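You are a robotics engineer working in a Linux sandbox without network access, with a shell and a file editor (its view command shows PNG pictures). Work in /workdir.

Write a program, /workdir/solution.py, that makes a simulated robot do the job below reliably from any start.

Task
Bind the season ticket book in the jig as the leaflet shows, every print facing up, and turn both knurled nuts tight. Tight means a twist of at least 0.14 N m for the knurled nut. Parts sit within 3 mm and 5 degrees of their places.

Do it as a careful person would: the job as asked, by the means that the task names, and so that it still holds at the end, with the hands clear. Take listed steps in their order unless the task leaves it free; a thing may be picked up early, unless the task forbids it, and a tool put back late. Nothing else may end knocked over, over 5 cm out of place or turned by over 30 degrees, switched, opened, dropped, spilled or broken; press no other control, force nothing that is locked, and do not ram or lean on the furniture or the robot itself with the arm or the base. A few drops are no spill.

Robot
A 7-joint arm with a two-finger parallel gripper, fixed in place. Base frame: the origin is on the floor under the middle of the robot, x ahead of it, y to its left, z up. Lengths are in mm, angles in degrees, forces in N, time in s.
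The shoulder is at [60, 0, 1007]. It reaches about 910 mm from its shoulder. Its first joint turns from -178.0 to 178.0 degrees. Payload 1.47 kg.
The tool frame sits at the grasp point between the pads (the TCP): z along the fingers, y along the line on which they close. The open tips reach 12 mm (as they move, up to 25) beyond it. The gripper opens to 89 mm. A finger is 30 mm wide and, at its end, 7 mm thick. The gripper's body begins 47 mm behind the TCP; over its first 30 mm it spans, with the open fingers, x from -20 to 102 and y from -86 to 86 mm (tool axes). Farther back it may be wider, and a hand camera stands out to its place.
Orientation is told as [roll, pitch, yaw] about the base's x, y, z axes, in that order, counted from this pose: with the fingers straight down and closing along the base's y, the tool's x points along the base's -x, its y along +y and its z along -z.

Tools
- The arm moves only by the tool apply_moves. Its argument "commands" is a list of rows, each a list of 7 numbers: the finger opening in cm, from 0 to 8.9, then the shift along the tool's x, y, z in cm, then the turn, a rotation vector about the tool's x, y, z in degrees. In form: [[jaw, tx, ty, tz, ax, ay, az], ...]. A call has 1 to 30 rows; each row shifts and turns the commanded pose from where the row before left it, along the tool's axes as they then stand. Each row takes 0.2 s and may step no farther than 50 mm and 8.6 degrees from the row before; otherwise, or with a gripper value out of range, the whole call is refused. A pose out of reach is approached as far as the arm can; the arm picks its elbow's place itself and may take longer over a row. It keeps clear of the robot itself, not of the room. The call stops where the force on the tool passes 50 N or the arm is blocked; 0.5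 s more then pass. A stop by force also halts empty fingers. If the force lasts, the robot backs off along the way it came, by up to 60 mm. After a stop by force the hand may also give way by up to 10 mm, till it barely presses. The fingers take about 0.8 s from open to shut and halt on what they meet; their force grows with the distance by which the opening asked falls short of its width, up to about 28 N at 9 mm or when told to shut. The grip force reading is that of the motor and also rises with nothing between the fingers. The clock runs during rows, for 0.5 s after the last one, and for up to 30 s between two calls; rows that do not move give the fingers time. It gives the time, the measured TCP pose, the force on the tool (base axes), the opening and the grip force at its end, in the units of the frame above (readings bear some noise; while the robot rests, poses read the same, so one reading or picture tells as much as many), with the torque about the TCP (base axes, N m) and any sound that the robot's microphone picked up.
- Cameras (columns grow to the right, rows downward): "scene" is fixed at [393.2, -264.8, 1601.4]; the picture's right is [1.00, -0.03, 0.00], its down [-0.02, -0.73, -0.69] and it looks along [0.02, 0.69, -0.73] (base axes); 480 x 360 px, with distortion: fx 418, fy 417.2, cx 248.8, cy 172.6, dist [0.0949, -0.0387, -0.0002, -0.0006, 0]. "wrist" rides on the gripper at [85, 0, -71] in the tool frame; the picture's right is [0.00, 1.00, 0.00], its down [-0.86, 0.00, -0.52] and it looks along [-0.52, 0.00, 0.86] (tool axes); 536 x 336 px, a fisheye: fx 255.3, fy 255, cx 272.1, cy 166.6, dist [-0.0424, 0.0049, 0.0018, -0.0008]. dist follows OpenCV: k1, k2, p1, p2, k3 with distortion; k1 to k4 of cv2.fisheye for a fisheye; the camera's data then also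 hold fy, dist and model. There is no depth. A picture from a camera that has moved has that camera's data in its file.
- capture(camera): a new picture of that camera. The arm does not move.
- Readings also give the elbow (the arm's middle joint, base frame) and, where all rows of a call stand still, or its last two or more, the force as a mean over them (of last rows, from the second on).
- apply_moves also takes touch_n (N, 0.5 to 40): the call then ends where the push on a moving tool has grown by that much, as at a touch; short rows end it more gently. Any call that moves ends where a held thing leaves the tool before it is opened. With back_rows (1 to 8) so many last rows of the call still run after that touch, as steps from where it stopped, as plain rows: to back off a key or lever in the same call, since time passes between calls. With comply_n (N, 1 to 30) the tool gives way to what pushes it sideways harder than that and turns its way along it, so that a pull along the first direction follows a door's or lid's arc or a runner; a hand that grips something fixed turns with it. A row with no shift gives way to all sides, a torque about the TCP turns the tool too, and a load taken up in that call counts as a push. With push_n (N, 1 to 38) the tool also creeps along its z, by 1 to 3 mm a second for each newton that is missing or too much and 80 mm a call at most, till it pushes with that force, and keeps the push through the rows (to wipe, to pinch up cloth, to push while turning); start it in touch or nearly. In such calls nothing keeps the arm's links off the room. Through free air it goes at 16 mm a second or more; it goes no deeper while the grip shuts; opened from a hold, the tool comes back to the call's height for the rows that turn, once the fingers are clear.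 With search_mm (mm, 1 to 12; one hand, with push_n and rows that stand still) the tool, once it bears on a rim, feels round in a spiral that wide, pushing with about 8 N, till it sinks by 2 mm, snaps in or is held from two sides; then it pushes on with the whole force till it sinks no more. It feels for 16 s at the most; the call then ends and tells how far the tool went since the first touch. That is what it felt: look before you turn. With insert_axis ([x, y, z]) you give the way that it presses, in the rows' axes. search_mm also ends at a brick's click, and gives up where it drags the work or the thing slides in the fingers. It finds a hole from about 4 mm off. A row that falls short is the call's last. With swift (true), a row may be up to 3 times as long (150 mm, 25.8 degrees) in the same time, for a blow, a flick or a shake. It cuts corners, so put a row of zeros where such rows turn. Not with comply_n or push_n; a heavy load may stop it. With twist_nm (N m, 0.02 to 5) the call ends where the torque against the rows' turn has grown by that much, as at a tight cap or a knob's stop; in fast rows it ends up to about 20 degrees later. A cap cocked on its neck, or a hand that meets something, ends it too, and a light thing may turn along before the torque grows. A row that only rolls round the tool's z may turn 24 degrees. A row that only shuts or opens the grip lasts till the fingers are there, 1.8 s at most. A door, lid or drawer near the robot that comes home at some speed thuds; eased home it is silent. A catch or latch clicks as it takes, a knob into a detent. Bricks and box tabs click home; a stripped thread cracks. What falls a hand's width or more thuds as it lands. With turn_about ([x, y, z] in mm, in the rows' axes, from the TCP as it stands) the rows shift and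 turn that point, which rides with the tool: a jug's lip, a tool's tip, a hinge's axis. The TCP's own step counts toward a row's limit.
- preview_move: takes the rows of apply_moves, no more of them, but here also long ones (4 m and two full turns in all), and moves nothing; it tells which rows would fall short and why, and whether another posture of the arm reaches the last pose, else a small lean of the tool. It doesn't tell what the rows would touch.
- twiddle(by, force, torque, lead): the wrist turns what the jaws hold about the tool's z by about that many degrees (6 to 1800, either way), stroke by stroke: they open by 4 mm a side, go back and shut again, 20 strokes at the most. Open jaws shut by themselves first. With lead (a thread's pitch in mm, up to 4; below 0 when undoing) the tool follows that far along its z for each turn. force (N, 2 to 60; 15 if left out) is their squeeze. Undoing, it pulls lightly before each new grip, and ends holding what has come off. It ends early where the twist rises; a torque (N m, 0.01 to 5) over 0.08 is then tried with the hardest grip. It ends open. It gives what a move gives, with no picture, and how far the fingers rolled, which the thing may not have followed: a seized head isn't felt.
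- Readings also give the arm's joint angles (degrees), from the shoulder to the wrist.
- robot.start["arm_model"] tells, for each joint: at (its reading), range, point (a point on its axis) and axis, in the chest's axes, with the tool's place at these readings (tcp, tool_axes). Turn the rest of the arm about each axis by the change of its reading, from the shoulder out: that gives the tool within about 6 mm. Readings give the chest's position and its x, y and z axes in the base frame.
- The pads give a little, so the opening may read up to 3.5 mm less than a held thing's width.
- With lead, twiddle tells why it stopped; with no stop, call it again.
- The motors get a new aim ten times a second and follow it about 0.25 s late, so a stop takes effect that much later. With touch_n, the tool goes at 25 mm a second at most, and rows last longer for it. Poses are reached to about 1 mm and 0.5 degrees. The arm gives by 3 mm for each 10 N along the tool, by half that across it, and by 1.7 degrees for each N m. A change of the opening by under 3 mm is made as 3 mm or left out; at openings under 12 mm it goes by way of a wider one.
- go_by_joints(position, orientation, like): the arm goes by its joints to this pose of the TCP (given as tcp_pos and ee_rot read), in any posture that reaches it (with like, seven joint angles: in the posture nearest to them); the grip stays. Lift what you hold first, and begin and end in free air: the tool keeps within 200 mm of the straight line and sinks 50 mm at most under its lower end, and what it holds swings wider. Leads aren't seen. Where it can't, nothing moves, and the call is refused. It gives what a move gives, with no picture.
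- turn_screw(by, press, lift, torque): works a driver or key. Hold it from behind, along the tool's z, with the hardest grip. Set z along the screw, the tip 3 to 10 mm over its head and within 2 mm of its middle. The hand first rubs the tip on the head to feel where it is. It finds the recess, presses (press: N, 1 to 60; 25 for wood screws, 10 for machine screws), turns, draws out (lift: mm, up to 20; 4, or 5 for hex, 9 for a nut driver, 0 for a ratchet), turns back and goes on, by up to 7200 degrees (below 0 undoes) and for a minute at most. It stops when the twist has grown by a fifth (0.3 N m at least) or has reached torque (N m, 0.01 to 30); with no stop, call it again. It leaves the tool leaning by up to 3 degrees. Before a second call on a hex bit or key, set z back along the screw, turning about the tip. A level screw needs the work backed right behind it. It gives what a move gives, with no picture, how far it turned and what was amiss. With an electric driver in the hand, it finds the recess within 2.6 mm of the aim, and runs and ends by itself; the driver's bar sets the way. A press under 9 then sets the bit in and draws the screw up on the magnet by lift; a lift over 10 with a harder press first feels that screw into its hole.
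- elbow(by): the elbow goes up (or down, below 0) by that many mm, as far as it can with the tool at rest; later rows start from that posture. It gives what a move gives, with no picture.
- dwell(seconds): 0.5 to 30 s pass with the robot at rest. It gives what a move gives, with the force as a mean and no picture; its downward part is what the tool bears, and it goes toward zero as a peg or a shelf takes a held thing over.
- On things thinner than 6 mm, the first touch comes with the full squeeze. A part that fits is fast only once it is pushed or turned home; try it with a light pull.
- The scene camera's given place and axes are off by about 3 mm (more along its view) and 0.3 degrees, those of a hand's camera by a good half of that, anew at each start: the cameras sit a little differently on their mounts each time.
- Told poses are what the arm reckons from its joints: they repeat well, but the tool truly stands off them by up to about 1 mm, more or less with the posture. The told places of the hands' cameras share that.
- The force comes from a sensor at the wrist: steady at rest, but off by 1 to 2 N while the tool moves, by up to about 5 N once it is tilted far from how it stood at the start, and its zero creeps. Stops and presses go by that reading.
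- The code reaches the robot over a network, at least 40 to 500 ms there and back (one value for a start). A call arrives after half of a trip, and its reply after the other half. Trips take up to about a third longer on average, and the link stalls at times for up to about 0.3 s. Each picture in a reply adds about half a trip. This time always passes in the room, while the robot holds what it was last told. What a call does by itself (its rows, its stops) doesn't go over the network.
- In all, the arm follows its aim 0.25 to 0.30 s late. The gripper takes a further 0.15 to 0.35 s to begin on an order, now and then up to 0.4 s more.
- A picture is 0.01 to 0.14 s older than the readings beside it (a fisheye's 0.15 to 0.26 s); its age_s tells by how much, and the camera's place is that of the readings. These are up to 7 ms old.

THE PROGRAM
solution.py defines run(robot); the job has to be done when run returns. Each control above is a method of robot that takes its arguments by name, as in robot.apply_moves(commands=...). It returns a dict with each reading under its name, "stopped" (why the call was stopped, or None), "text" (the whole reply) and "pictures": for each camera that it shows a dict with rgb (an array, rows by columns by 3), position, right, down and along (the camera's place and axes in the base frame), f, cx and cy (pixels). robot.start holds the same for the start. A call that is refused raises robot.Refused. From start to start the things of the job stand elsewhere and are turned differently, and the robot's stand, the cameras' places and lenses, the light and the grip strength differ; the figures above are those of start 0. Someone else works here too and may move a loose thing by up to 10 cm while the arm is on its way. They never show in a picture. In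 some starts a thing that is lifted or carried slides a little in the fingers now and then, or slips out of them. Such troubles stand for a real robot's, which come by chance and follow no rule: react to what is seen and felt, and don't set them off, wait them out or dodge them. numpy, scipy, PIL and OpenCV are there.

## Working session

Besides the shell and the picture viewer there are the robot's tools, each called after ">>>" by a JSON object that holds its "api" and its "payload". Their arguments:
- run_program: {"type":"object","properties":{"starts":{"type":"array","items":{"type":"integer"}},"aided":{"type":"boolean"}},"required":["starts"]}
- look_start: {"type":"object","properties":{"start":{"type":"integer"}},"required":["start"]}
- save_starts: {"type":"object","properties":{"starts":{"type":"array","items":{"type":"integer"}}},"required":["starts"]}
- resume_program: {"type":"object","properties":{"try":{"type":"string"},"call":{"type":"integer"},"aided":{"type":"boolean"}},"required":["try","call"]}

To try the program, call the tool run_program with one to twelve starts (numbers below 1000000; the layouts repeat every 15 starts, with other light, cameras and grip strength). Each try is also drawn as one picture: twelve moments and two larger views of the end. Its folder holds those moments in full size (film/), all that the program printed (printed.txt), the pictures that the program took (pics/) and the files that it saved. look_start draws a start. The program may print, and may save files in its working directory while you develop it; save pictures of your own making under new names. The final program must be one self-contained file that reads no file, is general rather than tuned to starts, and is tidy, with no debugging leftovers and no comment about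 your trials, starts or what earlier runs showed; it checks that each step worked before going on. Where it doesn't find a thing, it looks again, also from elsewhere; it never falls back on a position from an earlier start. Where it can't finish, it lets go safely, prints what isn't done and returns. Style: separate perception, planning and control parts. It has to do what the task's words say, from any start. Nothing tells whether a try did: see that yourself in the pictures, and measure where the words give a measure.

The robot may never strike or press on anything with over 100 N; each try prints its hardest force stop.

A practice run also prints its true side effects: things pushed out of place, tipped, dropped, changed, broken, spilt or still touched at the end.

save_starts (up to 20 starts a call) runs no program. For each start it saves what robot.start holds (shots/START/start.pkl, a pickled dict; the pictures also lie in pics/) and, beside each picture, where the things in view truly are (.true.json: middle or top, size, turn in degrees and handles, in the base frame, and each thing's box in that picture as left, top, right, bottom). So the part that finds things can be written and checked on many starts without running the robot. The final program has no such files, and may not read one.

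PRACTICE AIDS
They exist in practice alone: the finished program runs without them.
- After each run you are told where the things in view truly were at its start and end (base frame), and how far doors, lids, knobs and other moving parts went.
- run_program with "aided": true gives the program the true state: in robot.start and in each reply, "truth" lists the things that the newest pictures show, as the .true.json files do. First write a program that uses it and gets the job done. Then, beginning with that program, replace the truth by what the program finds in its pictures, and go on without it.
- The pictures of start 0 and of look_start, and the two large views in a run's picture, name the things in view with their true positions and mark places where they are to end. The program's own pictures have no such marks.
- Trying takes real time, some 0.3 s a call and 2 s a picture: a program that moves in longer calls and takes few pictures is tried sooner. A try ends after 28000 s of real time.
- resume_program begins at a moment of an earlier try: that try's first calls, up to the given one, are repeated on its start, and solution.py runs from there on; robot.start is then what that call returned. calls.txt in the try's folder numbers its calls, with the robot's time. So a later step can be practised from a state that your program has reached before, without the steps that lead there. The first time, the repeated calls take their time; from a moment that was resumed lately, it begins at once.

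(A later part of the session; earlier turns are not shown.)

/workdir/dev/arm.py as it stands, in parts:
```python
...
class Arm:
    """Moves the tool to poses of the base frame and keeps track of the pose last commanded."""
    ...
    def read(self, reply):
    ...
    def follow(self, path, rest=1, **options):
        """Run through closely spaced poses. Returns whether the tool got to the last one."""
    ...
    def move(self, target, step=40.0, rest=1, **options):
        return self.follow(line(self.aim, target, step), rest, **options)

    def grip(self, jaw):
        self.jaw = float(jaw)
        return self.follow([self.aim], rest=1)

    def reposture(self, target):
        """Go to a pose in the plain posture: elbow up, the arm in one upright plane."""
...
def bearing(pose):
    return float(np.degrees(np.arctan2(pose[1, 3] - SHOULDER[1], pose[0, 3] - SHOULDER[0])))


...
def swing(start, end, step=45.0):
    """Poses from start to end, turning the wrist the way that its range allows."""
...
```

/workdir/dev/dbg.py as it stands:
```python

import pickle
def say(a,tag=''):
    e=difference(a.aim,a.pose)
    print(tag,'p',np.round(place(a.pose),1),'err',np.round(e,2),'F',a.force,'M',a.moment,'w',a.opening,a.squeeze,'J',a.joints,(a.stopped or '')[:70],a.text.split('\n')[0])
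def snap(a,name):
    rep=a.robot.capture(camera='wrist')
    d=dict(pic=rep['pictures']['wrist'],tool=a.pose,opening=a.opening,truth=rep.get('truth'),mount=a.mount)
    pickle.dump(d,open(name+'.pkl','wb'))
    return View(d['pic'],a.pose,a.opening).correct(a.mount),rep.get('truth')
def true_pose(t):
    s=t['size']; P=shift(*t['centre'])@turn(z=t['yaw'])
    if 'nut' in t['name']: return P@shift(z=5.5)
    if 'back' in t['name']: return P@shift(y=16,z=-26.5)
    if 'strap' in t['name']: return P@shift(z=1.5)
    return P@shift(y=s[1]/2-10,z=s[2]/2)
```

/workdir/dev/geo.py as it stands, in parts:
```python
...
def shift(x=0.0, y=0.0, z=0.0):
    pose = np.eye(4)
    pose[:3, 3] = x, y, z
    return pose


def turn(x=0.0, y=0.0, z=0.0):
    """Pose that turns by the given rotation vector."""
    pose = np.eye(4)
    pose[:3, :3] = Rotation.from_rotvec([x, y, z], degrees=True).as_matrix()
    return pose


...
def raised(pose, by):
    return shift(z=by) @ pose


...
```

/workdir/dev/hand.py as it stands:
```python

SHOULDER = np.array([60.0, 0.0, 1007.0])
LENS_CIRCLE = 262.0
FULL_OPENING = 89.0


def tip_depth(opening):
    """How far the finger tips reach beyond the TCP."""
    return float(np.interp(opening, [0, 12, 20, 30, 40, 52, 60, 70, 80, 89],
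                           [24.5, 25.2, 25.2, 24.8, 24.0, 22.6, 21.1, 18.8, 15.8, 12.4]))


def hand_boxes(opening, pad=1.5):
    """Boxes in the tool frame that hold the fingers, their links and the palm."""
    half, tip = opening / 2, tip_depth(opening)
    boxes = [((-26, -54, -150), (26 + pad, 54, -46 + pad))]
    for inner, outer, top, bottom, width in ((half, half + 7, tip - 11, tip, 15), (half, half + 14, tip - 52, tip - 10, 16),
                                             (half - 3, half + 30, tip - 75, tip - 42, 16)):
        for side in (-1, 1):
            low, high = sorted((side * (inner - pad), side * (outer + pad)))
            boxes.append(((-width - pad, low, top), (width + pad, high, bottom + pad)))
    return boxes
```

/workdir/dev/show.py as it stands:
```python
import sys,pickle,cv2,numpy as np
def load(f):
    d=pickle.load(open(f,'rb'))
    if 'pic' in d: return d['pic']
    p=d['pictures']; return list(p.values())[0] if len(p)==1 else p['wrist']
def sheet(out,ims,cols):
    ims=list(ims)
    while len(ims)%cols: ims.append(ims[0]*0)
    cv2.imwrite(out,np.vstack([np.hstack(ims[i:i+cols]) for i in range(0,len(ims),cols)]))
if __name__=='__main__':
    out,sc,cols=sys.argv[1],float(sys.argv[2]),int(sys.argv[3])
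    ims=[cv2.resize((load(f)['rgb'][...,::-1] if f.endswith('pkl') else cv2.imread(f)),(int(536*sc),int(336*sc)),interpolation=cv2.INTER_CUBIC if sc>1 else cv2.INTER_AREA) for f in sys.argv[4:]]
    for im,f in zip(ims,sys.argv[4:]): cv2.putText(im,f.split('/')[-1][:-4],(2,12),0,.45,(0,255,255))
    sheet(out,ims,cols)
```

View /workdir/v/a.png

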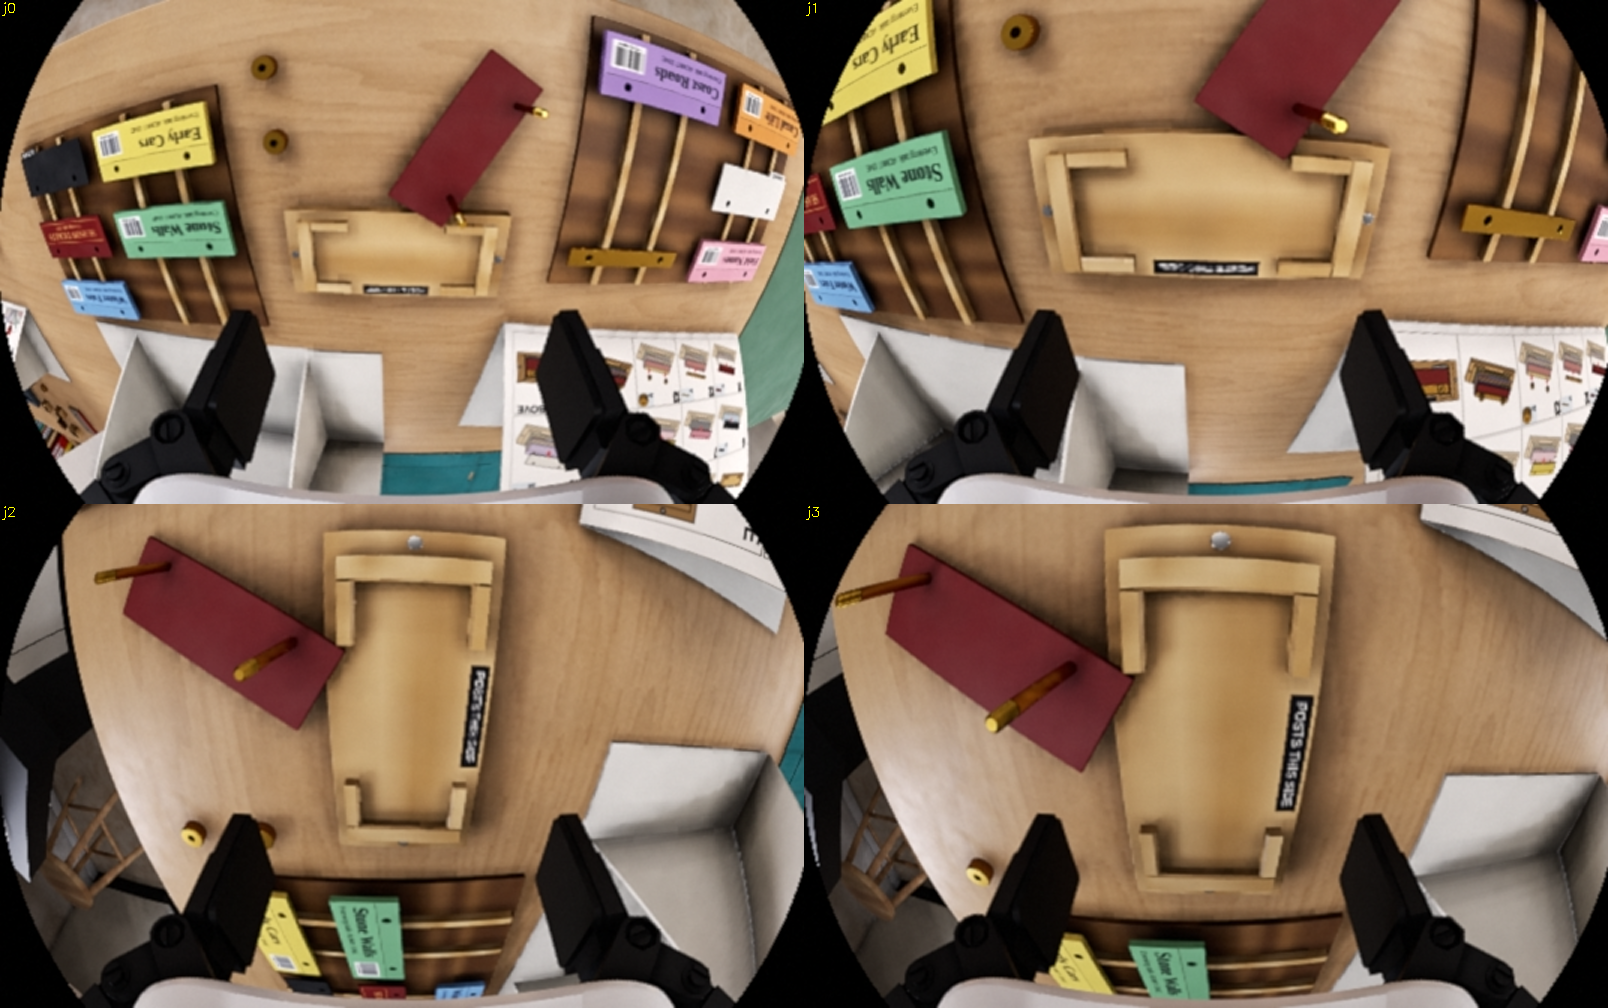

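View /workdir/start0/pics/000_scene.png

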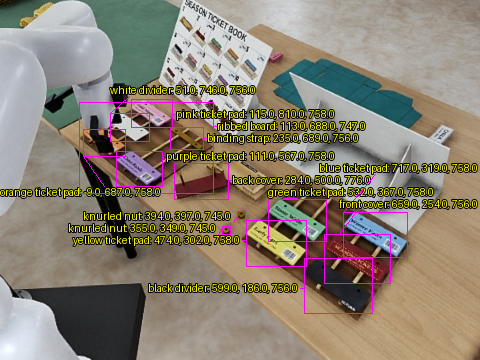

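```bash
cd /workdir; python3 dev/show.py v/a.png 1.5 2 runs/005_start0/g2.pkl runs/005_start0/g4.pkl runs/005_start0/n11.pkl runs/005_start0/n13.pkl runs/005_start0/b16.pkl runs/005_start0/b18.pkl; cat dev/e3.py; cat runs/005_start0/printed.txt | cut -c1-150 | head -60
```

```text
def run(robot):
    a=Arm(robot)
    G=np.array([532,367,0.])
    a.go([450,400,900],down(-42))
    k=0
    for yaw,z,dx in [(-42,850,0),(-42,810,0),(-42,785,0),(-42,785,50),(48,800,30),(48,850,0),(138,850,0),(138,810,0),(138,785,0),(138,785,50)]:
        if abs(yaw-Rot.from_matrix(a.cR@R0).as_euler('xyz',degrees=True)[2])>5:
            a.go([a.cp[0],a.cp[1],860]); 
            if yaw==138: 
                print(robot.go_by_joints(position=[500,340,880],orientation=[0,0,138])['text']); a.take(robot.dwell(seconds=0.5)); a.cp=np.array([500,340,880.]); a.cR=down(138)
        a.go(G+[0,0,z]+rz(yaw)@[dx,0,0],down(yaw),hold=2); a.snap(f'g{k}'); k+=1
    a.go([450,400,900])
    print(robot.go_by_joints(position=[400,400,900],orientation=[0,0,0])['text']); a.take(robot.dwell(seconds=0.5)); a.cp=np.array([400,400,900.]); a.cR=down(0)
    N=np.array([394,397,0.])
    for z,dx in [(800,0),(770,0),(770,40),(770,75)]:
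        a.go(N+[0,0,z]+rz(-45)@[dx,-0,0],down(-45),hold=2); a.snap(f'n{k}'); k+=1
    a.go([400,400,900])
    B=np.array([284,500,0.])
    for yaw,z,dx in [(13,850,0),(13,820,0),(13,820,40),(-30,830,0),(60,830,0)]:
        a.go([a.cp[0],a.cp[1],860])
        a.go(B+[0,0,860]+rz(yaw)@[dx,0,0],down(yaw))
        a.go(B+[0,0,z]+rz(yaw)@[dx,0,0],down(yaw),hold=2); a.snap(f'b{k}'); k+=1
    a.go([a.cp[0],a.cp[1],880])
    S=np.array([225,675,0.])
    for yaw,z,dx in [(-45,850,0),(-45,790,0)]:
        a.go(S+[0,0,z]+rz(yaw)@[dx,0,0],down(yaw),hold=2); a.snap(f's{k}'); k+=1
    a.go([a.cp[0],a.cp[1],880])
go [450. 400. 900.] -> [450.5 399.6 900.7] [ 0.5 -0.4  0.7] [-0.2, -0.2, -42.1] F [0.2, 0.4, -0.4] [-0.06, 0.03, 0.0] w 88.8 0.0 stop  t 2.6 {}
go [532. 367. 850.] -> [532.  366.6 850.2] [ 0.  -0.4  0.2] [-0.2, -0.2, -42.1] F [0.5, 0.0, -0.4] [0.01, 0.08, 0.0] w 88.8 0.1 stop  t 4.2 {}
go [532. 367. 810.] -> [531.7 366.9 810. ] [-0.3 -0.1  0. ] [-0.2, -0.2, -42.1] F [-0.4, 0.3, -0.3] [-0.04, -0.06, 0.0] w 88.8 0.2 stop  t 5.4 {}
go [532. 367. 785.] -> [531.8 366.9 785.1] [-0.2 -0.1  0.1] [-0.2, -0.2, -42.1] F [0.1, 0.5, -0.2] [-0.06, 0.02, 0.0] w 88.8 0.1 stop  t 6.7 {}
go [569.2 333.5 785. ] -> [568.7 333.8 785.4] [-0.5  0.3  0.4] [-0.2, -0.2, -42.1] F [-0.4, 0.3, -0.1] [-0.05, -0.04, 0.0] w 88.8 0.0 stop  t 8.2 {}
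go [569.2 333.5 860. ] -> [569.4 333.8 860.4] [0.2 0.3 0.4] [-0.2, -0.2, -42.1] F [-0.2, 0.2, 0.0] [-0.02, -0.02, 0.0] w 88.8 0.1 stop  t 9.5 {}
go [552.1 389.3 800. ] -> [551.5 388.7 800.1] [-0.6 -0.6  0.1] [-0.2, 0.0, 48.1] F [-0.7, 0.6, -0.3] [-0.09, -0.1, 0.0] w 88.8 0.0 stop  t 12.8 {}
go [532. 367. 850.] -> [531.7 367.  850.3] [-0.3  0.   0.3] [-0.2, -0.1, 48.1] F [0.1, 0.5, 0.1] [-0.08, 0.01, 0.0] w 88.8 0.0 stop  t 14.3 {}
go [532. 367. 860.] -> [531.8 366.4 860.4] [-0.2 -0.6  0.4] [-0.2, -0.1, 48.1] F [-0.2, 0.1, -0.1] [-0.02, -0.02, 0.0] w 88.8 0.0 stop  t 15.4 {}
time_s: 21.0
tcp_pos: [500.3, 339.9, 879.5]
ee_rot: [0.3, 0.0, 137.9]
wrist_force: [-0.2, 0.3, -0.4]
moment: [-0.05, -0.02, 0.0]
grip_width: 88.8
gripper_force: 0.0
joint angles: [55.9, 22.8, -20.7, 103.4, 9.5, 55.7, 73.5]
elbow: [163.9, 121.2, 1258.0]
chest position: [-0.0, 0.0, 1006.9]
chest axes: [[1.0, 0.0, 0.0], [0.0, 1.0, 0.0], [0.0, 0.0, 1.0]]
go [532. 367. 850.] -> [532.5 366.9 850.1] [ 0.5 -0.1  0.1] [0.0, 0.0, 137.9] F [0.1, -0.3, -0.3] [0.05, 0.01, 0.0] w 88.8 0.0 stop  t 23.5 {}
go [532. 367. 810.] -> [531.5 366.7 809.7] [-0.5 -0.3 -0.3] [0.0, 0.0, 137.9] F [0.1, 0.4, -0.4] [-0.06, 0.02, 0.0] w 88.8 0.1 stop  t 24.8 {}
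go [532. 367. 785.] -> [532.1 367.  784.9] [ 0.1  0.  -0.1] [0.0, 0.0, 137.9] F [-0.2, 0.4, -0.2] [-0.05, -0.02, 0.0] w 88.8 0.2 stop  t 26.0 {}
go [494.8 400.5 785. ] -> [494.4 400.4 785.4] [-0.4 -0.1  0.4] [0.0, 0.0, 137.9] F [0.1, 0.1, -0.2] [0.0, 0.01, 0.01] w 88.8 0.0 stop  t 27.5 {}
go [450. 400. 900.] -> [449.6 399.7 900.2] [-0.4 -0.3  0.2] [0.0, 0.1, 137.9] F [0.1, -0.2, -0.6] [0.04, 0.01, 0.0] w 88.8 0.0 stop  t 29.3 {}
time_s: 33.9
tcp_pos: [399.8, 399.7, 900.1]
ee_rot: [-0.1, -0.1, 0.2]
wrist_force: [0.1, 0.3, -0.6]
moment: [-0.05, 0.02, 0.0]
grip_width: 88.8
gripper_force: 0.0
joint angles: [1.2, 22.9, 54.2, 109.6, -21.9, 58.6, -115.2]
elbow: [201.1, 45.0, 1265.0]
chest position: [-0.0, 0.0, 1006.9]
chest axes: [[1.0, 0.0, 0.0], [0.0, 1.0, 0.0], [0.0, 0.0, 1.0]]
go [394. 397. 800.] -> [393.9 397.4 799.9] [-0.1  0.4 -0.1] [-0.1, 0.0, -44.9] F [0.1, 0.6, -0.3] [-0.08, 0.02, 0.0] w 88.8 0.0 stop  t 37.1 {}
go [394. 397. 770.] -> [394.3 396.8 769.9] [ 0.3 -0.2 -0.1] [-0.1, 0.0, -44.8] F [0.0, 0.2, -0.3] [-0.02, 0.0, -0.01] w 88.8 0.0 stop  t 38.4 {}
go [422.3 368.7 770. ] -> [422.7 368.7 769.6] [ 0.4 -0.  -0.4] [-0.1, 0.0, -44.8] F [-0.2, 0.2, 0.0] [-0.03, -0.03, -0.01] w 88.8 0.0 stop  t 39.7 {}
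go [447. 344. 770.] -> [446.9 343.9 769.8] [-0.1 -0.1 -0.2] [-0.1, 0.0, -44.8] F [-0.1, 0.3, -0.1] [-0.03, -0.02, 0.0] w 88.8 0.0 stop  t 41.0 {}
go [400. 400. 900.] -> [400.1 400.6 899.6] [ 0.1  0.6 -0.4] [-0.1, -0.2, -44.8] F [0.0, 0.1, 0.0] [-0.01, 0.0, -0.01] w 88.8 0.1 stop  t 42.7 {}
go [400. 400. 860.] -> [399.8 400.1 859.6] [-0.2  0.1 -0.4] [-0.1, -0.1, -44.8] F [0.0, 0.7, 0.0] [-0.1, -0.02, 0.01] w 88.8 0.1 stop  t 43.7 {}
go [284. 500. 860.] -> [284.5 500.3 859.7] [ 0.5  0.3 -0.3] [0.0, 0.0, 13.1] F [-0.3, 0.7, -0.2] [-0.1, -0.04, 0.0] w 88.8 0.1 stop  t 46.0 {}
go [284. 500. 850.] -> [283.8 499.8 849.5] [-0.2 -0.2 -0.5] [0.0, 0.0, 13.0] F [-0.2, 0.2, 0.2] [-0.03, -0.03, 0.0] w 88.8 0.1 stop  t 47.2 {}
go [284. 500. 860.] -> [283.8 499.7 859.7] [-0.2 -0.3 -0.3] [0.0, 0.0, 13.0] F [0.0, 0.0, 0.0] [0.0, 0.0, 0.0] w 88.8 0.1 stop  t 48.4 {}
go [284. 500. 860.] -> [283.8 499.8 859.6] [-0.2 -0.2 -0.4] [0.0, 0.0, 13.0] F [0.0, 0.0, -0.1] [0.01, 0.0, 0.0] w 88.8 0.0 stop  t 49.4 {}
go [284. 500. 820.] -> [284.5 500.2 819.8] [ 0.5  0.2 -0.2] [0.0, 0.0, 13.0] F [-0.3, 0.4, -0.1] [-0.05, -0.05, 0.0] w 88.8 0.1 stop  t 50.6 {}
go [284. 500. 860.] -> [283.7 500.  860. ] [-0.3  0.   0. ] [0.0, -0.1, 13.0] F [0.0, 0.0, 0.0] [0.01, 0.01, 0.0] w 88.8 0.0 stop  t 51.7 {}
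go [323. 509. 860.] -> [323.3 508.9 859.4] [ 0.3 -0.1 -0.6] [0.0, 0.0, 13.0] F [-0.3, 0.3, -0.2] [-0.04, -0.04, 0.0] w 88.8 0.0 stop  t 52.8 {}
go [323. 509. 820.] -> [323.1 509.3 819.5] [ 0.1  0.3 -0.5] [0.0, 0.0, 13.0] F [-0.3, 0.5, -0.1] [-0.06, -0.05, 0.0] w 88.8 0.2 stop  t 54.0 {}
go [323. 509. 860.] -> [323.6 509.  860.1] [0.6 0.  0.1] [0.1, -0.1, 13.0] F [-0.2, 0.5, -0.3] [-0.08, -0.03, 0.0] w 88.8 0.0 stop  t 55.1 {}
go [284. 500. 860.] -> [284.3 500.1 859.5] [ 0.3  0.1 -0.5] [-0.1, 0.2, -30.0] F [0.0, 0.4, -0.1] [-0.05, -0.01, 0.0] w 88.8 0.0 stop  t 57.1 {}
go [284. 500. 830.] -> [284.  500.  829.7] [ 0.   0.  -0.3] [-0.1, 0.2, -30.0] F [-0.5, 0.6, -0.9] [-0.08, -0.07, 0.0] w 88.8 0.1 stop  t 58.3 {}
go [284. 500. 860.] -> [284.8 500.1 859.7] [ 0.8  0.1 -0.3] [0.0, 0.2, -30.0] F [-0.2, 0.2, -0.3] [-0.02, -0.03, 0.0] w 88.8 0.0 stop  t 59.4 {}
go [284. 500. 860.] -> [283.7 499.6 859.6] [-0.3 -0.4 -0.4] [-0.3, 0.1, 60.2] F [-0.1, 0.2, -0.3] [-0.03, -0.01, 0.0] w 88.8 0.1 stop  t 62.5 {}
go [284. 500. 830.] -> [284.  500.1 829.7] [ 0.   0.1 -0.3] [-0.2, 0.1, 60.1] F [0.1, 0.2, -0.3] [-0.03, 0.01, 0.0] w 88.8 0.1 stop  t 63.7 {}
go [284. 500. 880.] -> [283.9 500.  880.1] [-0.1  0.   0.1] [0.1, 0.0, 60.0] F [-0.4, 0.3, -0.4] [-0.04, -0.05, -0.01] w 88.8 0.0 stop  t 65.0 {}
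go [225. 675. 850.] -> [225.1 674.9 850.1] [ 0.1 -0.1  0.1] [0.2, -0.1, -44.9] F [-0.1, 0.3, -0.4] [-0.05, -0.02, 0.0] w 88.8 0.0 stop  t 68.8 {}
go [225. 675. 790.] -> [225.8 675.3 790.5] [0.8 0.3 0.5] [0.3, -0.1, -44.9] F [-0.1, 0.4, -0.5] [-0.05, -0.02, 0.0] w 88.8 0.2 stop  t 70.3 {}
go [225. 675. 880.] -> [225.  675.4 880.8] [0.  0.4 0.8] [0.3, 0.0, -44.9] F [-0.4, 0.3, -0.1] [-0.03, -0.05, 0.0] w 88.8 0.2 stop  t 71.8 {}
```

View /workdir/v/a.png

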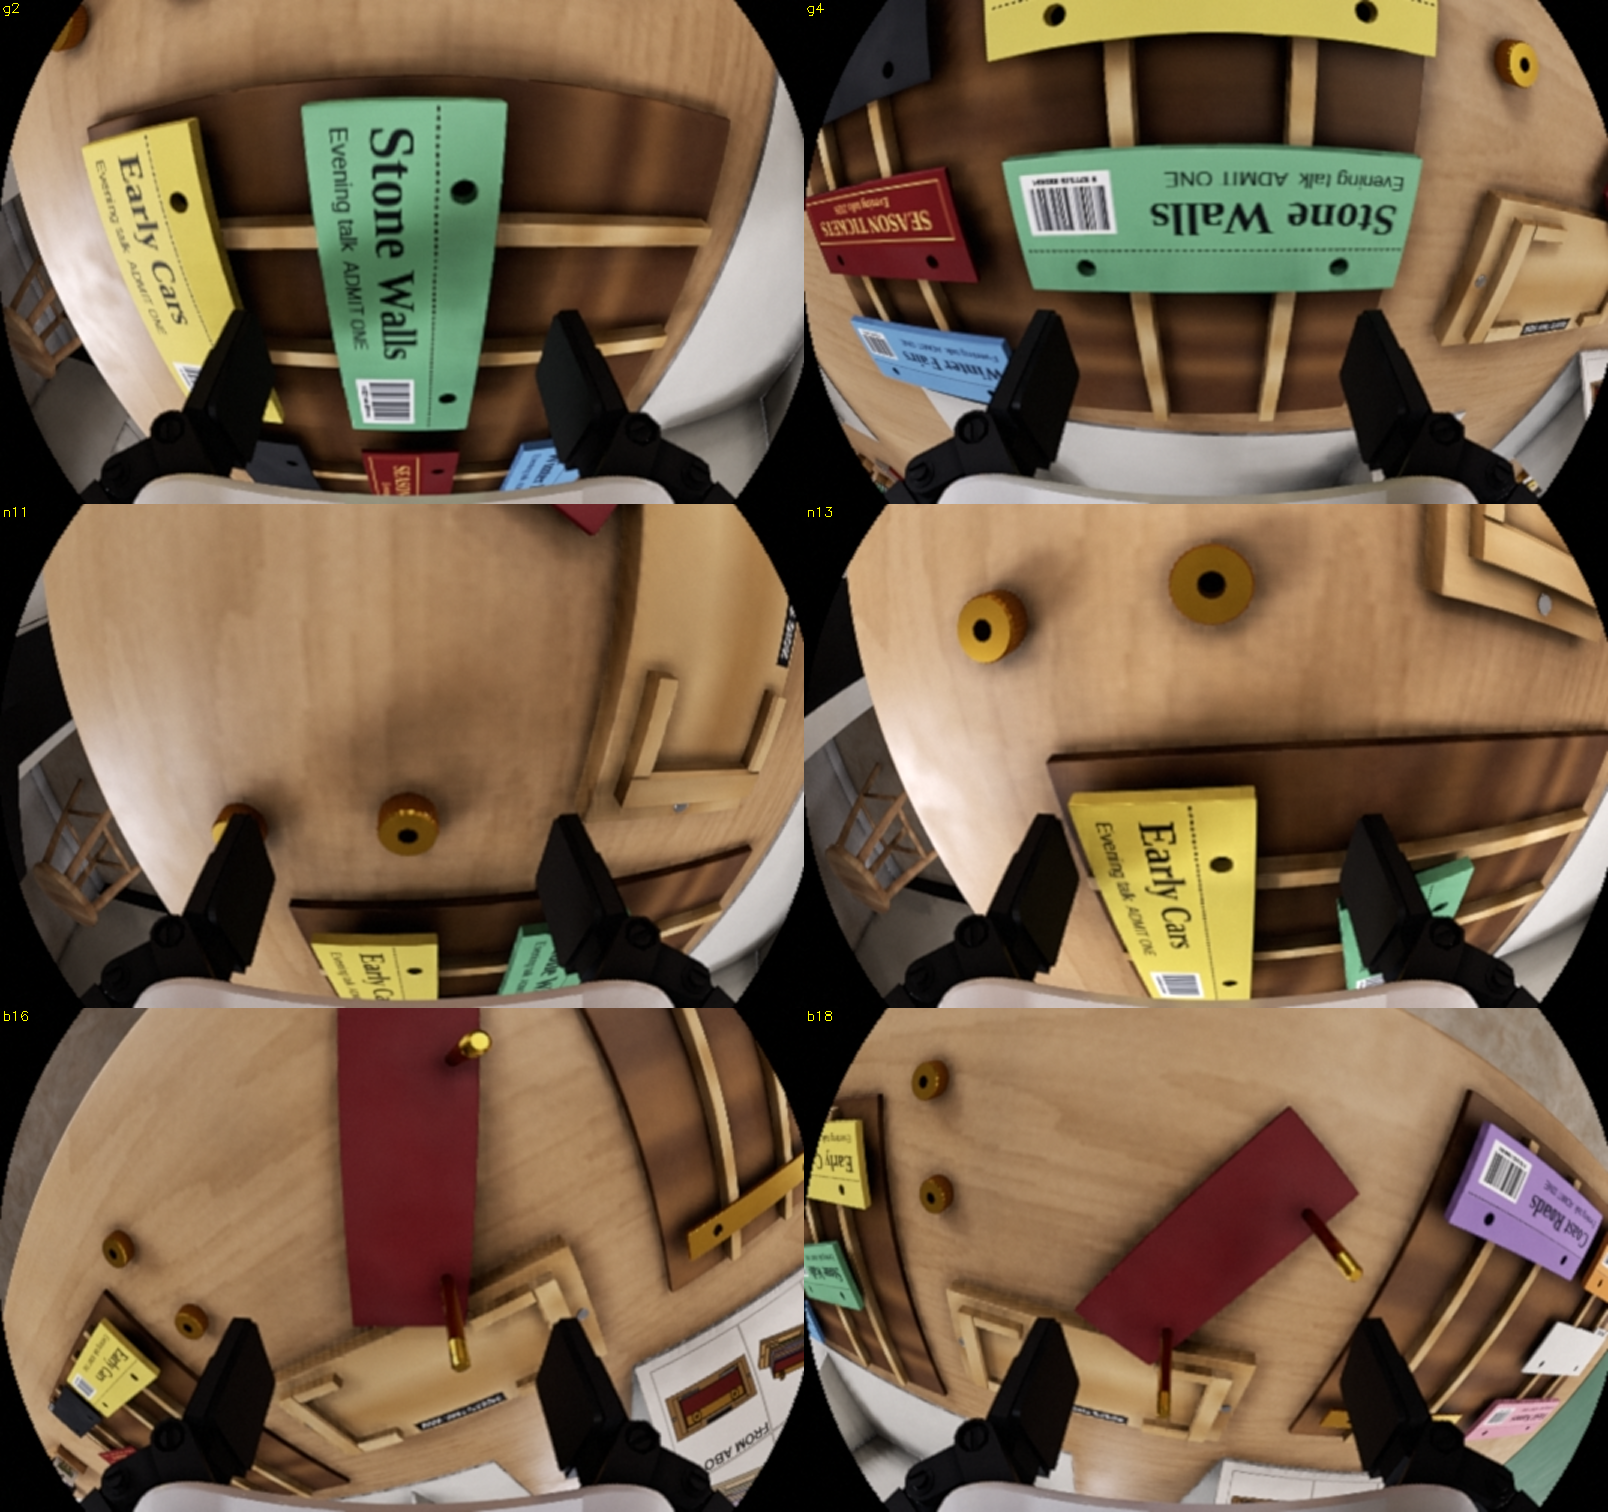

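```bash
cd /workdir; python3 - <<'EOF'
s=open('dev/t1.py').read()
s=s.replace("o=joined([polygon([(-L/2,e-W),(L/2,e-W),(L/2,e),(-L/2,e)],0,t),","o=joined([polygon([(-L/2,e-W),(L/2,e-W),(L/2,e),(-L/2,e)],0,t,length=12.7),")
s=s.replace("s=least_squares(res,x,loss='cauchy',f_scale=1.5)","s=least_squares(res,x,loss='cauchy',f_scale=1.5,x_scale=1.0,diff_step=None)")
open('dev/t1.py','w').write(s)
EOF
python3 dev/t1.py | tail -22
```

```text
g0 [-0.36 -0.21 -0.06  0.64 -0.06  0.53] 1.0 bias 0.32 rms 0.11
g1 [-0.15 -0.38  0.43  0.56 -0.08  0.51] 0.98 bias 0.21 rms 0.08
g2 [-0.33 -0.37  0.08  0.36 -0.04  0.52] 0.96 bias 0.27 rms 0.10
g3 [0.07 0.2  0.56 0.63 0.01 0.57] 1.0 bias 0.25 rms 0.10
g4 [0.88 1.66 1.31 0.57 0.16 0.52] 1.0 bias 0.16 rms 0.17
g5 [1.14 2.06 1.02 0.35 0.04 0.59] 1.0 bias 0.36 rms 0.15
g6 [ 0.01  2.43  0.56  1.01 -0.07  0.52] 1.0 bias 0.25 rms 0.17
g7 [-0.35  2.45  0.59  0.88  0.04  0.53] 0.98 bias 0.16 rms 0.24
g8 [-0.15  2.3   0.63  0.79  0.01  0.51] 1.0 bias 0.07 rms 0.18
g9 [-0.09  2.52  0.35  0.83 -0.06  0.5 ] 1.0 bias 0.14 rms 0.15Traceback (most recent call last):
  File "/workdir/dev/t1.py", line 25, in <module>
    s=least_squares(res,x,loss='cauchy',f_scale=1.5,x_scale=1.0,diff_step=None); print(s.x)
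    return func(*args, **kwargs)
    result = trf(vector_fun.fun, vector_fun.jac, x0, f0, J0, lb, ub, ftol, xtol,
                 gtol, max_nfev, x_scale, loss_function, tr_solver,
                 tr_options.copy(), verbose, callback=callback_wrapped)
    return trf_no_bounds(
        fun, jac, x0, f0, J0, ftol, xtol, gtol, max_nfev, x_scale,
        loss_function, tr_solver, tr_options, verbose, callback=callback)
    f_new = fun(x_new)
    self._update_fun()
    ~~~~~~~~~~~~~~~~^^
    self.f = self.fun_wrapped(xp_copy(self.x))
             ~~~~~~~~~~~~~~~~^^^^^^^^^^^^^^^^^
    return np.atleast_1d(self.fun(x))
                         ~~~~~~~~^^^
    return self.f(x, *self.args, **self.kwargs)
           ~~~~~~^^^^^^^^^^^^^^^^^^^^^^^^^^^^^^
  File "/workdir/dev/t1.py", line 22, in res
    out=[(((o-pred(x,v))*n).sum(-1).mean(1)-x[17]) for v,(o,n,w) in zip(V,obs)]
            ~^~~~~~~~~~
ValueError: operands could not be broadcast together with shapes (46,5,2) (52,5,2) 
```

View /workdir/v/a.png

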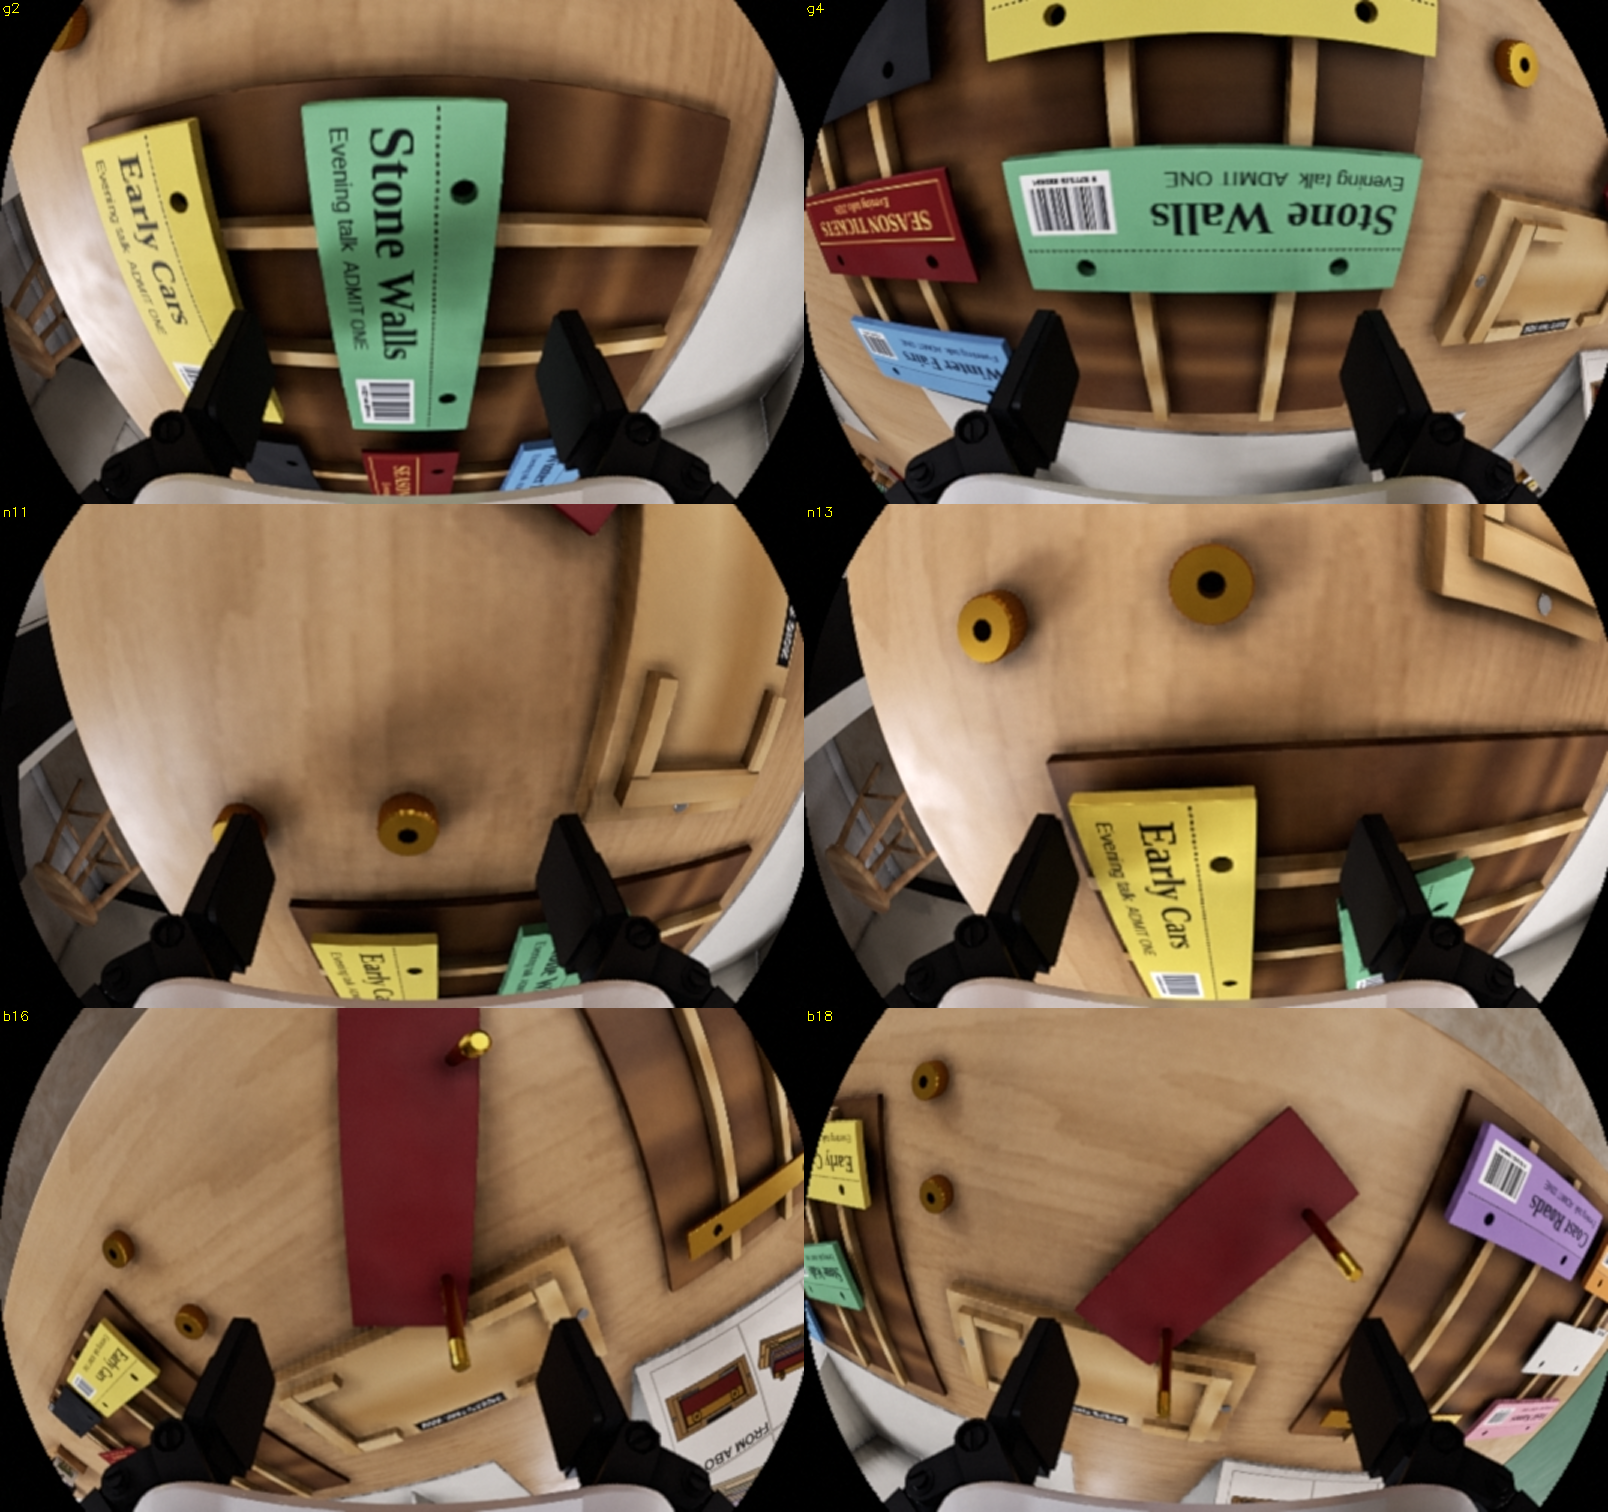

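```bash
cd /workdir; python3 - <<'EOF'
s=open('dev/t1.py').read()
s=s.replace("s=least_squares(res,x,loss='cauchy',f_scale=1.5,x_scale=1.0,diff_step=None); print(s.x)","s=least_squares(lambda d:np.r_[res(x+d),d/5],0*x,loss='cauchy',f_scale=1.5); s.x=s.x+x; print(s.x)")
open('dev/t1.py','w').write(s)
EOF
python3 dev/t1.py | tail -22
```

```text
g9 [-0.09  2.52  0.35  0.83 -0.06  0.5 ] 1.0 bias 0.14 rms 0.15
[  0.62   1.18  -4.11  -0.3    0.26  -0.51  -0.44   1.14   4.39   0.32  -0.02   1.1  140.93  51.98   9.96  45.35   3.83   0.37]
g0 rms 0.22
g1 rms 0.14
g2 rms 0.25
g3 rms 0.17
g4 rms 1.05
g5 rms 1.22
g6 rms 0.22
g7 rms 0.20
g8 rms 0.32
g9 rms 1.25
g0 [ 0.05  0.07 -0.76  0.04 -0.02 -0.  ] 0.48
g1 [ 0.05 -0.06 -0.1   0.02 -0.13 -0.02] 0.44
g2 [-0.24 -0.03 -0.27 -0.16 -0.09 -0.01] 0.48
g3 [ 0.03  0.06 -0.11 -0.07  0.05  0.06] 0.48
g4 [0.02 0.49 0.67 0.79 0.13 0.01] 0.25
g5 [ 0.    1.37  0.22  0.56 -0.06  0.06] 0.41
g6 [ 0.11 -0.02 -0.07  0.32 -0.14 -0.02] 0.38
g7 [-0.06 -0.01  0.02  0.37  0.11 -0.01] 0.39
g8 [ 0.28 -0.2   0.3   0.39  0.1  -0.03] 0.29
g9 [ 0.48  0.59 -0.35 -0.02 -0.06 -0.08] 0.37
```

```bash
cd /workdir; cat > dev/e6.py <<'EOF'
def run(robot):
    a=Arm(robot)
    J=shift(392,540,748)@turn(z=-45)
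    b=bearing(J)
    home=shift(*SHOULDER)@turn(z=b)@shift(x=380,z=0)@turn(z=90)@turn(x=180)
    a.reposture(home); say(a,'home')
    def visit(G,name):
        a.follow(swing(a.aim,G),rest=2); say(a,name)
        snap(a,name)
    def G(x,y,z,yaw): return J@shift(x,y,z)@turn(z=yaw)@turn(x=180)
    # rotation in place over green pad
    P=shift(532,367,761)@turn(z=-42)
    a.follow(swing(a.aim,raised(P@turn(z=180)@turn(x=180),130)))
    for i,(yaw,z) in enumerate([(180,50),(135,50),(90,50),(45,50),(0,50),(0,110),(90,110),(180,110)]):
        visit(raised(P@turn(z=yaw)@turn(x=180),z),f'c{i}')
    a.follow(swing(a.aim,G(0,0,140,180)))
    visit(G(0,0,90,180),'j0'); visit(G(30,15,30,180),'j1'); visit(G(70,20,30,180),'j2'); visit(G(70,20,90,180),'j3')
    visit(G(40,0,90,90),'j4'); visit(G(50,-20,30,90),'j5'); visit(G(50,20,30,90),'j6');  visit(G(50,20,90,90),'j7')
    visit(G(30,15,90,0),'j8'); visit(G(30,15,30,0),'j9')
    a.follow(swing(a.aim,G(40,0,60,0))); a.grip(0)
    a.move(G(40,0,35,0)); a.move(G(40,0,15,0),step=1.5,touch_n=2); say(a,'touch floor'); print('floor',a.pose[2,3]-tip_depth(0))
    a.move(G(40,0,60,0)); a.move(G(76,0,60,0)); a.move(G(85,0,45,0)); a.move(G(85,0,15,0),step=1.5,touch_n=2); say(a,'touch wall'); print('wall',a.pose[2,3]-tip_depth(0))
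    a.move(G(85,0,60,0)); a.move(G(60,-70,60,0)); a.move(G(60,-70,30,0)); a.move(G(60,-70,5,0),step=1.5,touch_n=2); say(a,'touch table'); print('table',a.pose[2,3]-tip_depth(0))
    a.move(G(60,-70,130,0))
EOF
cd dev; cat geo.py hand.py view.py fit.py arm.py dbg.py e6.py > ../solution.py
```

```text
(no output)
```

>>> {"api": "run_program", "payload": {"starts": [0], "aided": true}}

```text
start 0: the program ran to its end; ended at 64 s after 52 calls; force stops 0; side effects: none; picture: runs/011_start0/film.png
truly, at the start (base frame, mm): back cover middle [284.0, 500.0, 776.0], turned 13.0 degrees; green ticket pad middle [532.0, 367.0, 758.0], turned -42.0 degrees; orange ticket pad middle [-9.0, 687.0, 758.0], turned -45.0 degrees; blue ticket pad middle [717.0, 319.0, 758.0], turned -42.0 degrees; black divider middle [599.0, 186.0, 756.0], turned -42.0 degrees; pink ticket pad middle [115.0, 810.0, 758.0], turned -45.0 degrees; yellow ticket pad middle [474.0, 302.0, 758.0], turned -42.0 degrees; purple ticket pad middle [111.0, 567.0, 758.0], turned -45.0 degrees; white divider middle [51.0, 746.0, 756.0], turned -45.0 degrees; front cover middle [659.0, 254.0, 756.0], turned -42.0 degrees; binding strap middle [235.0, 689.0, 756.0], turned -45.0 degrees; knurled nut middle [355.0, 349.0, 745.0], turned 116.0 degrees; knurled nut middle [394.0, 397.0, 745.0], turned -77.0 degrees; ribbed board middle [113.0, 688.0, 747.0], turned -45.0 degrees
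truly, at the end (base frame, mm): back cover middle [284.0, 500.0, 776.0], turned 13.0 degrees; green ticket pad middle [532.0, 367.0, 758.0], turned -42.0 degrees; orange ticket pad middle [-9.0, 687.0, 758.0], turned -45.0 degrees; blue ticket pad middle [717.0, 319.0, 758.0], turned -42.0 degrees; black divider middle [599.0, 186.0, 756.0], turned -42.0 degrees; pink ticket pad middle [115.0, 810.0, 758.0], turned -45.0 degrees; yellow ticket pad middle [474.0, 302.0, 758.0], turned -42.0 degrees; purple ticket pad middle [111.0, 567.0, 758.0], turned -45.0 degrees; white divider middle [51.0, 746.0, 756.0], turned -45.0 degrees; front cover middle [659.0, 254.0, 756.0], turned -42.0 degrees; binding strap middle [235.0, 689.0, 756.0], turned -45.0 degrees; knurled nut middle [355.0, 349.0, 745.0], turned 116.0 degrees; knurled nut middle [394.0, 397.0, 745.0], turned -77.0 degrees; ribbed board middle [596.0, 310.0, 747.0], turned -42.0 degrees; box leaflet middle [715.0, 538.0, 873.0], turned 135.0 degrees; ribbed board middle [113.0, 688.0, 747.0], turned -45.0 degrees
truly, parts that move: teal box right side turns from 90 (shut) to 0 (open) degrees: 0 at the start, 0 to 0 on the way, 0 at the end; teal box right back ear turns from 90 (shut) to 0 (open) degrees: 0 at the start, 0 to 0 on the way, 0 at the end
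04  0.  ] w 88.8 0.1 J [ 69.4  40.4 -14.8  82.3  11.3  58.8 -82.9]  time_s: 27.2
j1 p [423.9 529.9 777.9] err [ 0.3   0.41  0.1   0.    0.1  -0.  ] F [-0.2  0.5  0. ] M [-0.07 -0.02  0.  ] w 88.8 0.0 J [ 65.2  47.1 -13.2  81.1  12.2  53.2 -86.2]  time_s: 28.7
j2 p [455.4 504.9 777.4] err [ 0.35  0.01  0.6   0.    0.1  -0.  ] F [ 0.1  0.2 -0.1] M [-0.01  0.02 -0.01] w 88.8 0.1 J [ 62.6  47.  -14.6  81.6  13.5  53.1 -90.6]  time_s: 30.0
j3 p [455.3 504.8 837.8] err [ 0.35 -0.13  0.2   0.    0.1  -0.  ] F [-0.1  0.1 -0.5] M [-0.01 -0.01  0.  ] w 88.8 0.1 J [ 62.5  41.8 -14.8  79.9  11.4  59.7 -89.4]  time_s: 31.4
j4 p [420.5 512.1 838.1] err [ 0.42 -0.12 -0.1  -0.1   0.   -0.1 ] F [ 0.   0.2 -0.2] M [-0.02  0.    0.  ] w 88.8 0.1 J [ 78.5  42.3 -32.1  84.5  24.3  60.2  -4. ]  time_s: 34.9
j5 p [413.1 490.7 777.4] err [ 0.06 -0.22  0.6   0.    0.   -0.1 ] F [ 0.1  0.3 -0.1] M [-0.03  0.01  0.  ] w 88.8 0.0 J [ 78.3  43.5 -29.7  93.   26.1  50.6  -6.6]  time_s: 36.4
j6 p [441.7 518.7 778. ] err [ 0.08  0.2   0.    0.    0.   -0.1 ] F [-0.1 -0.3 -0.3] M [ 0.04 -0.01  0.  ] w 88.8 0.0 J [ 73.6  50.5 -28.2  79.9  26.   56.1  -5.5]  time_s: 37.7
j7 p [441.6 518.8 838. ] err [ 0.08  0.06  0.    0.    0.1  -0.1 ] F [-0.1  0.2 -0.3] M [-0.03 -0.01  0.  ] w 88.8 0.2 J [ 75.2  45.9 -31.2  78.2  24.7  62.7  -4.7]  time_s: 39.3
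j8 p [423.9 529.7 837.7] err [-0.16 -0.27  0.3   0.2  -0.1   0.1 ] F [-0.4  0.3 -0.4] M [-0.04 -0.05  0.  ] w 88.8 0.0 J [ 85.5  50.6 -45.2  77.9  36.9  66.2  81.3]  time_s: 42.7
j9 p [424.  529.6 778.1] err [-0.02 -0.27 -0.1   0.2  -0.1   0.  ] F [-0.3  0.2 -0.7] M [-0.02 -0.05  0.  ] w 88.8 0.1 J [ 85.1  55.8 -43.5  79.4  40.8  60.7  79.3]  time_s: 44.2
touch floor p [420.2 512.2 775.1] err [-0.4  -0.28 -0.    0.1   0.    0.1 ] F [-0.4  0.2  0. ] M [-0.06 -0.04 -0.01] w 0.0 18.8 J [ 86.3  53.  -43.2  85.2  40.3  57.9  77.8] stopped in row 8: the force on the tool changed by as much as was aske time_s: 50.4
floor 750.6
touch wall p [452.6 480.7 782.3] err [-0.22 -0.92  0.    0.1  -0.1   0.  ] F [-0.7  0.1 -0.1] M [-0.04 -0.05  0.  ] w 0.0 18.9 J [ 82.7  51.1 -43.   87.   39.1  57.5  73.8] stopped in row 10: the force on the tool changed by as much as was ask time_s: 56.0
wall 757.8
touch table p [385.2 448.3 763.2] err [ 0.03 -0.35 -0.    0.1   0.   -0.  ] F [-0.6  0.1  0.2] M [-0.02 -0.07  0.  ] w 0.0 18.8 J [ 93.1  42.7 -44.  106.3  39.7  47.5  73.5] stopped in row 12: the force on the tool changed by as much as was ask time_s: 62.2
table 738.7
```

```bash
cd /workdir; head -10 runs/011_start0/printed.txt | cut -c1-200; python3 dev/show.py v/a.png 1.5 2 runs/011_start0/j{1,2,3,5,6,9}.pkl
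```

```text
home p [ 259.2  322.6 1007.4] err [-0.73 -0.86 -0.4  -0.3   0.2   0.22] F [ 0.  -0.3 -0.6] M [0.02 0.01 0.  ] w 88.8 0.0 J [ 66.  -19.2  -6.9 129.6  -2.2  69.2 -87.9]  time_s: 1.1
c0 p [532.3 366.5 810.6] err [-0.56 -0.17  0.4  -0.    0.2   0.1 ] F [-0.2  0.3 -0.1] M [-0.05 -0.02  0.  ] w 88.8 0.1 J [  49.7   35.6  -14.3   95.1   10.9   50.7 -107. ]  time_s: 4.6
c1 p [532.2 367.4 810.7] err [ 0.39  0.22  0.3   0.2  -0.   -0.1 ] F [-0.5  0.4 -0.3] M [-0.05 -0.08  0.  ] w 88.8 0.0 J [ 56.9  37.2 -23.2  94.5  17.7  52.1 -66.2]  time_s: 7.1
c2 p [531.9 367.1 810.6] err [ 0.01 -0.14  0.4   0.1   0.2   0.1 ] F [-0.2  0.  -0.2] M [ 0.   -0.02  0.  ] w 88.8 0.0 J [ 63.6  39.2 -31.7  94.6  24.6  53.1 -25.1]  time_s: 9.4
c3 p [532.5 366.9 810.7] err [ 0.49  0.13  0.3  -0.1  -0.    0.1 ] F [ 0.   0.1 -0.2] M [-0.02  0.01 -0.01] w 88.8 0.1 J [ 69.7  42.4 -40.   93.8  31.5  55.7  15.9]  time_s: 11.7
c4 p [532.1 366.8 810.8] err [0.21 0.08 0.2  0.1  0.   0.1 ] F [ 0.1  0.2 -0.1] M [-0.03  0.02  0.  ] w 88.8 0.0 J [ 74.9  45.9 -47.5  93.4  38.5  58.3  57.1]  time_s: 13.9
c5 p [532.3 366.5 870.6] err [0.56 0.17 0.4  0.1  0.   0.1 ] F [ 0.1  0.1 -0.3] M [-0.01  0.02  0.  ] w 88.8 0.0 J [ 76.9  41.6 -51.7  90.9  35.1  64.9  58.9]  time_s: 15.4
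c6 p [532.3 366.9 870.5] err [ 0.13  0.29  0.5  -0.1   0.1   0.1 ] F [0.  0.6 0. ] M [-0.09  0.   -0.01] w 88.8 0.1 J [ 65.1  34.4 -34.4  92.   21.4  60.2 -23.2]  time_s: 18.9
c7 p [532.2 367.5 871. ] err [ 0.19  0.51  0.    0.   -0.2  -0.  ] F [ 0.3  0.2 -0.2] M [-0.03  0.05 -0.01] w 88.8 0.0 J [  52.7   31.1  -18.2   92.3   10.7   58.4 -106.7]  time_s: 22.4
j0 p [391.7 540.7 837.8] err [ 0.71  0.28  0.2   0.    0.1  -0.  ] F [-0.3  0.3 -0.2] M [-0.04 -0.04  0.  ] w 88.8 0.1 J [ 69.4  40.4 -14.8  82.3  11.3  58.8 -82.9]  time_s: 27.2
```

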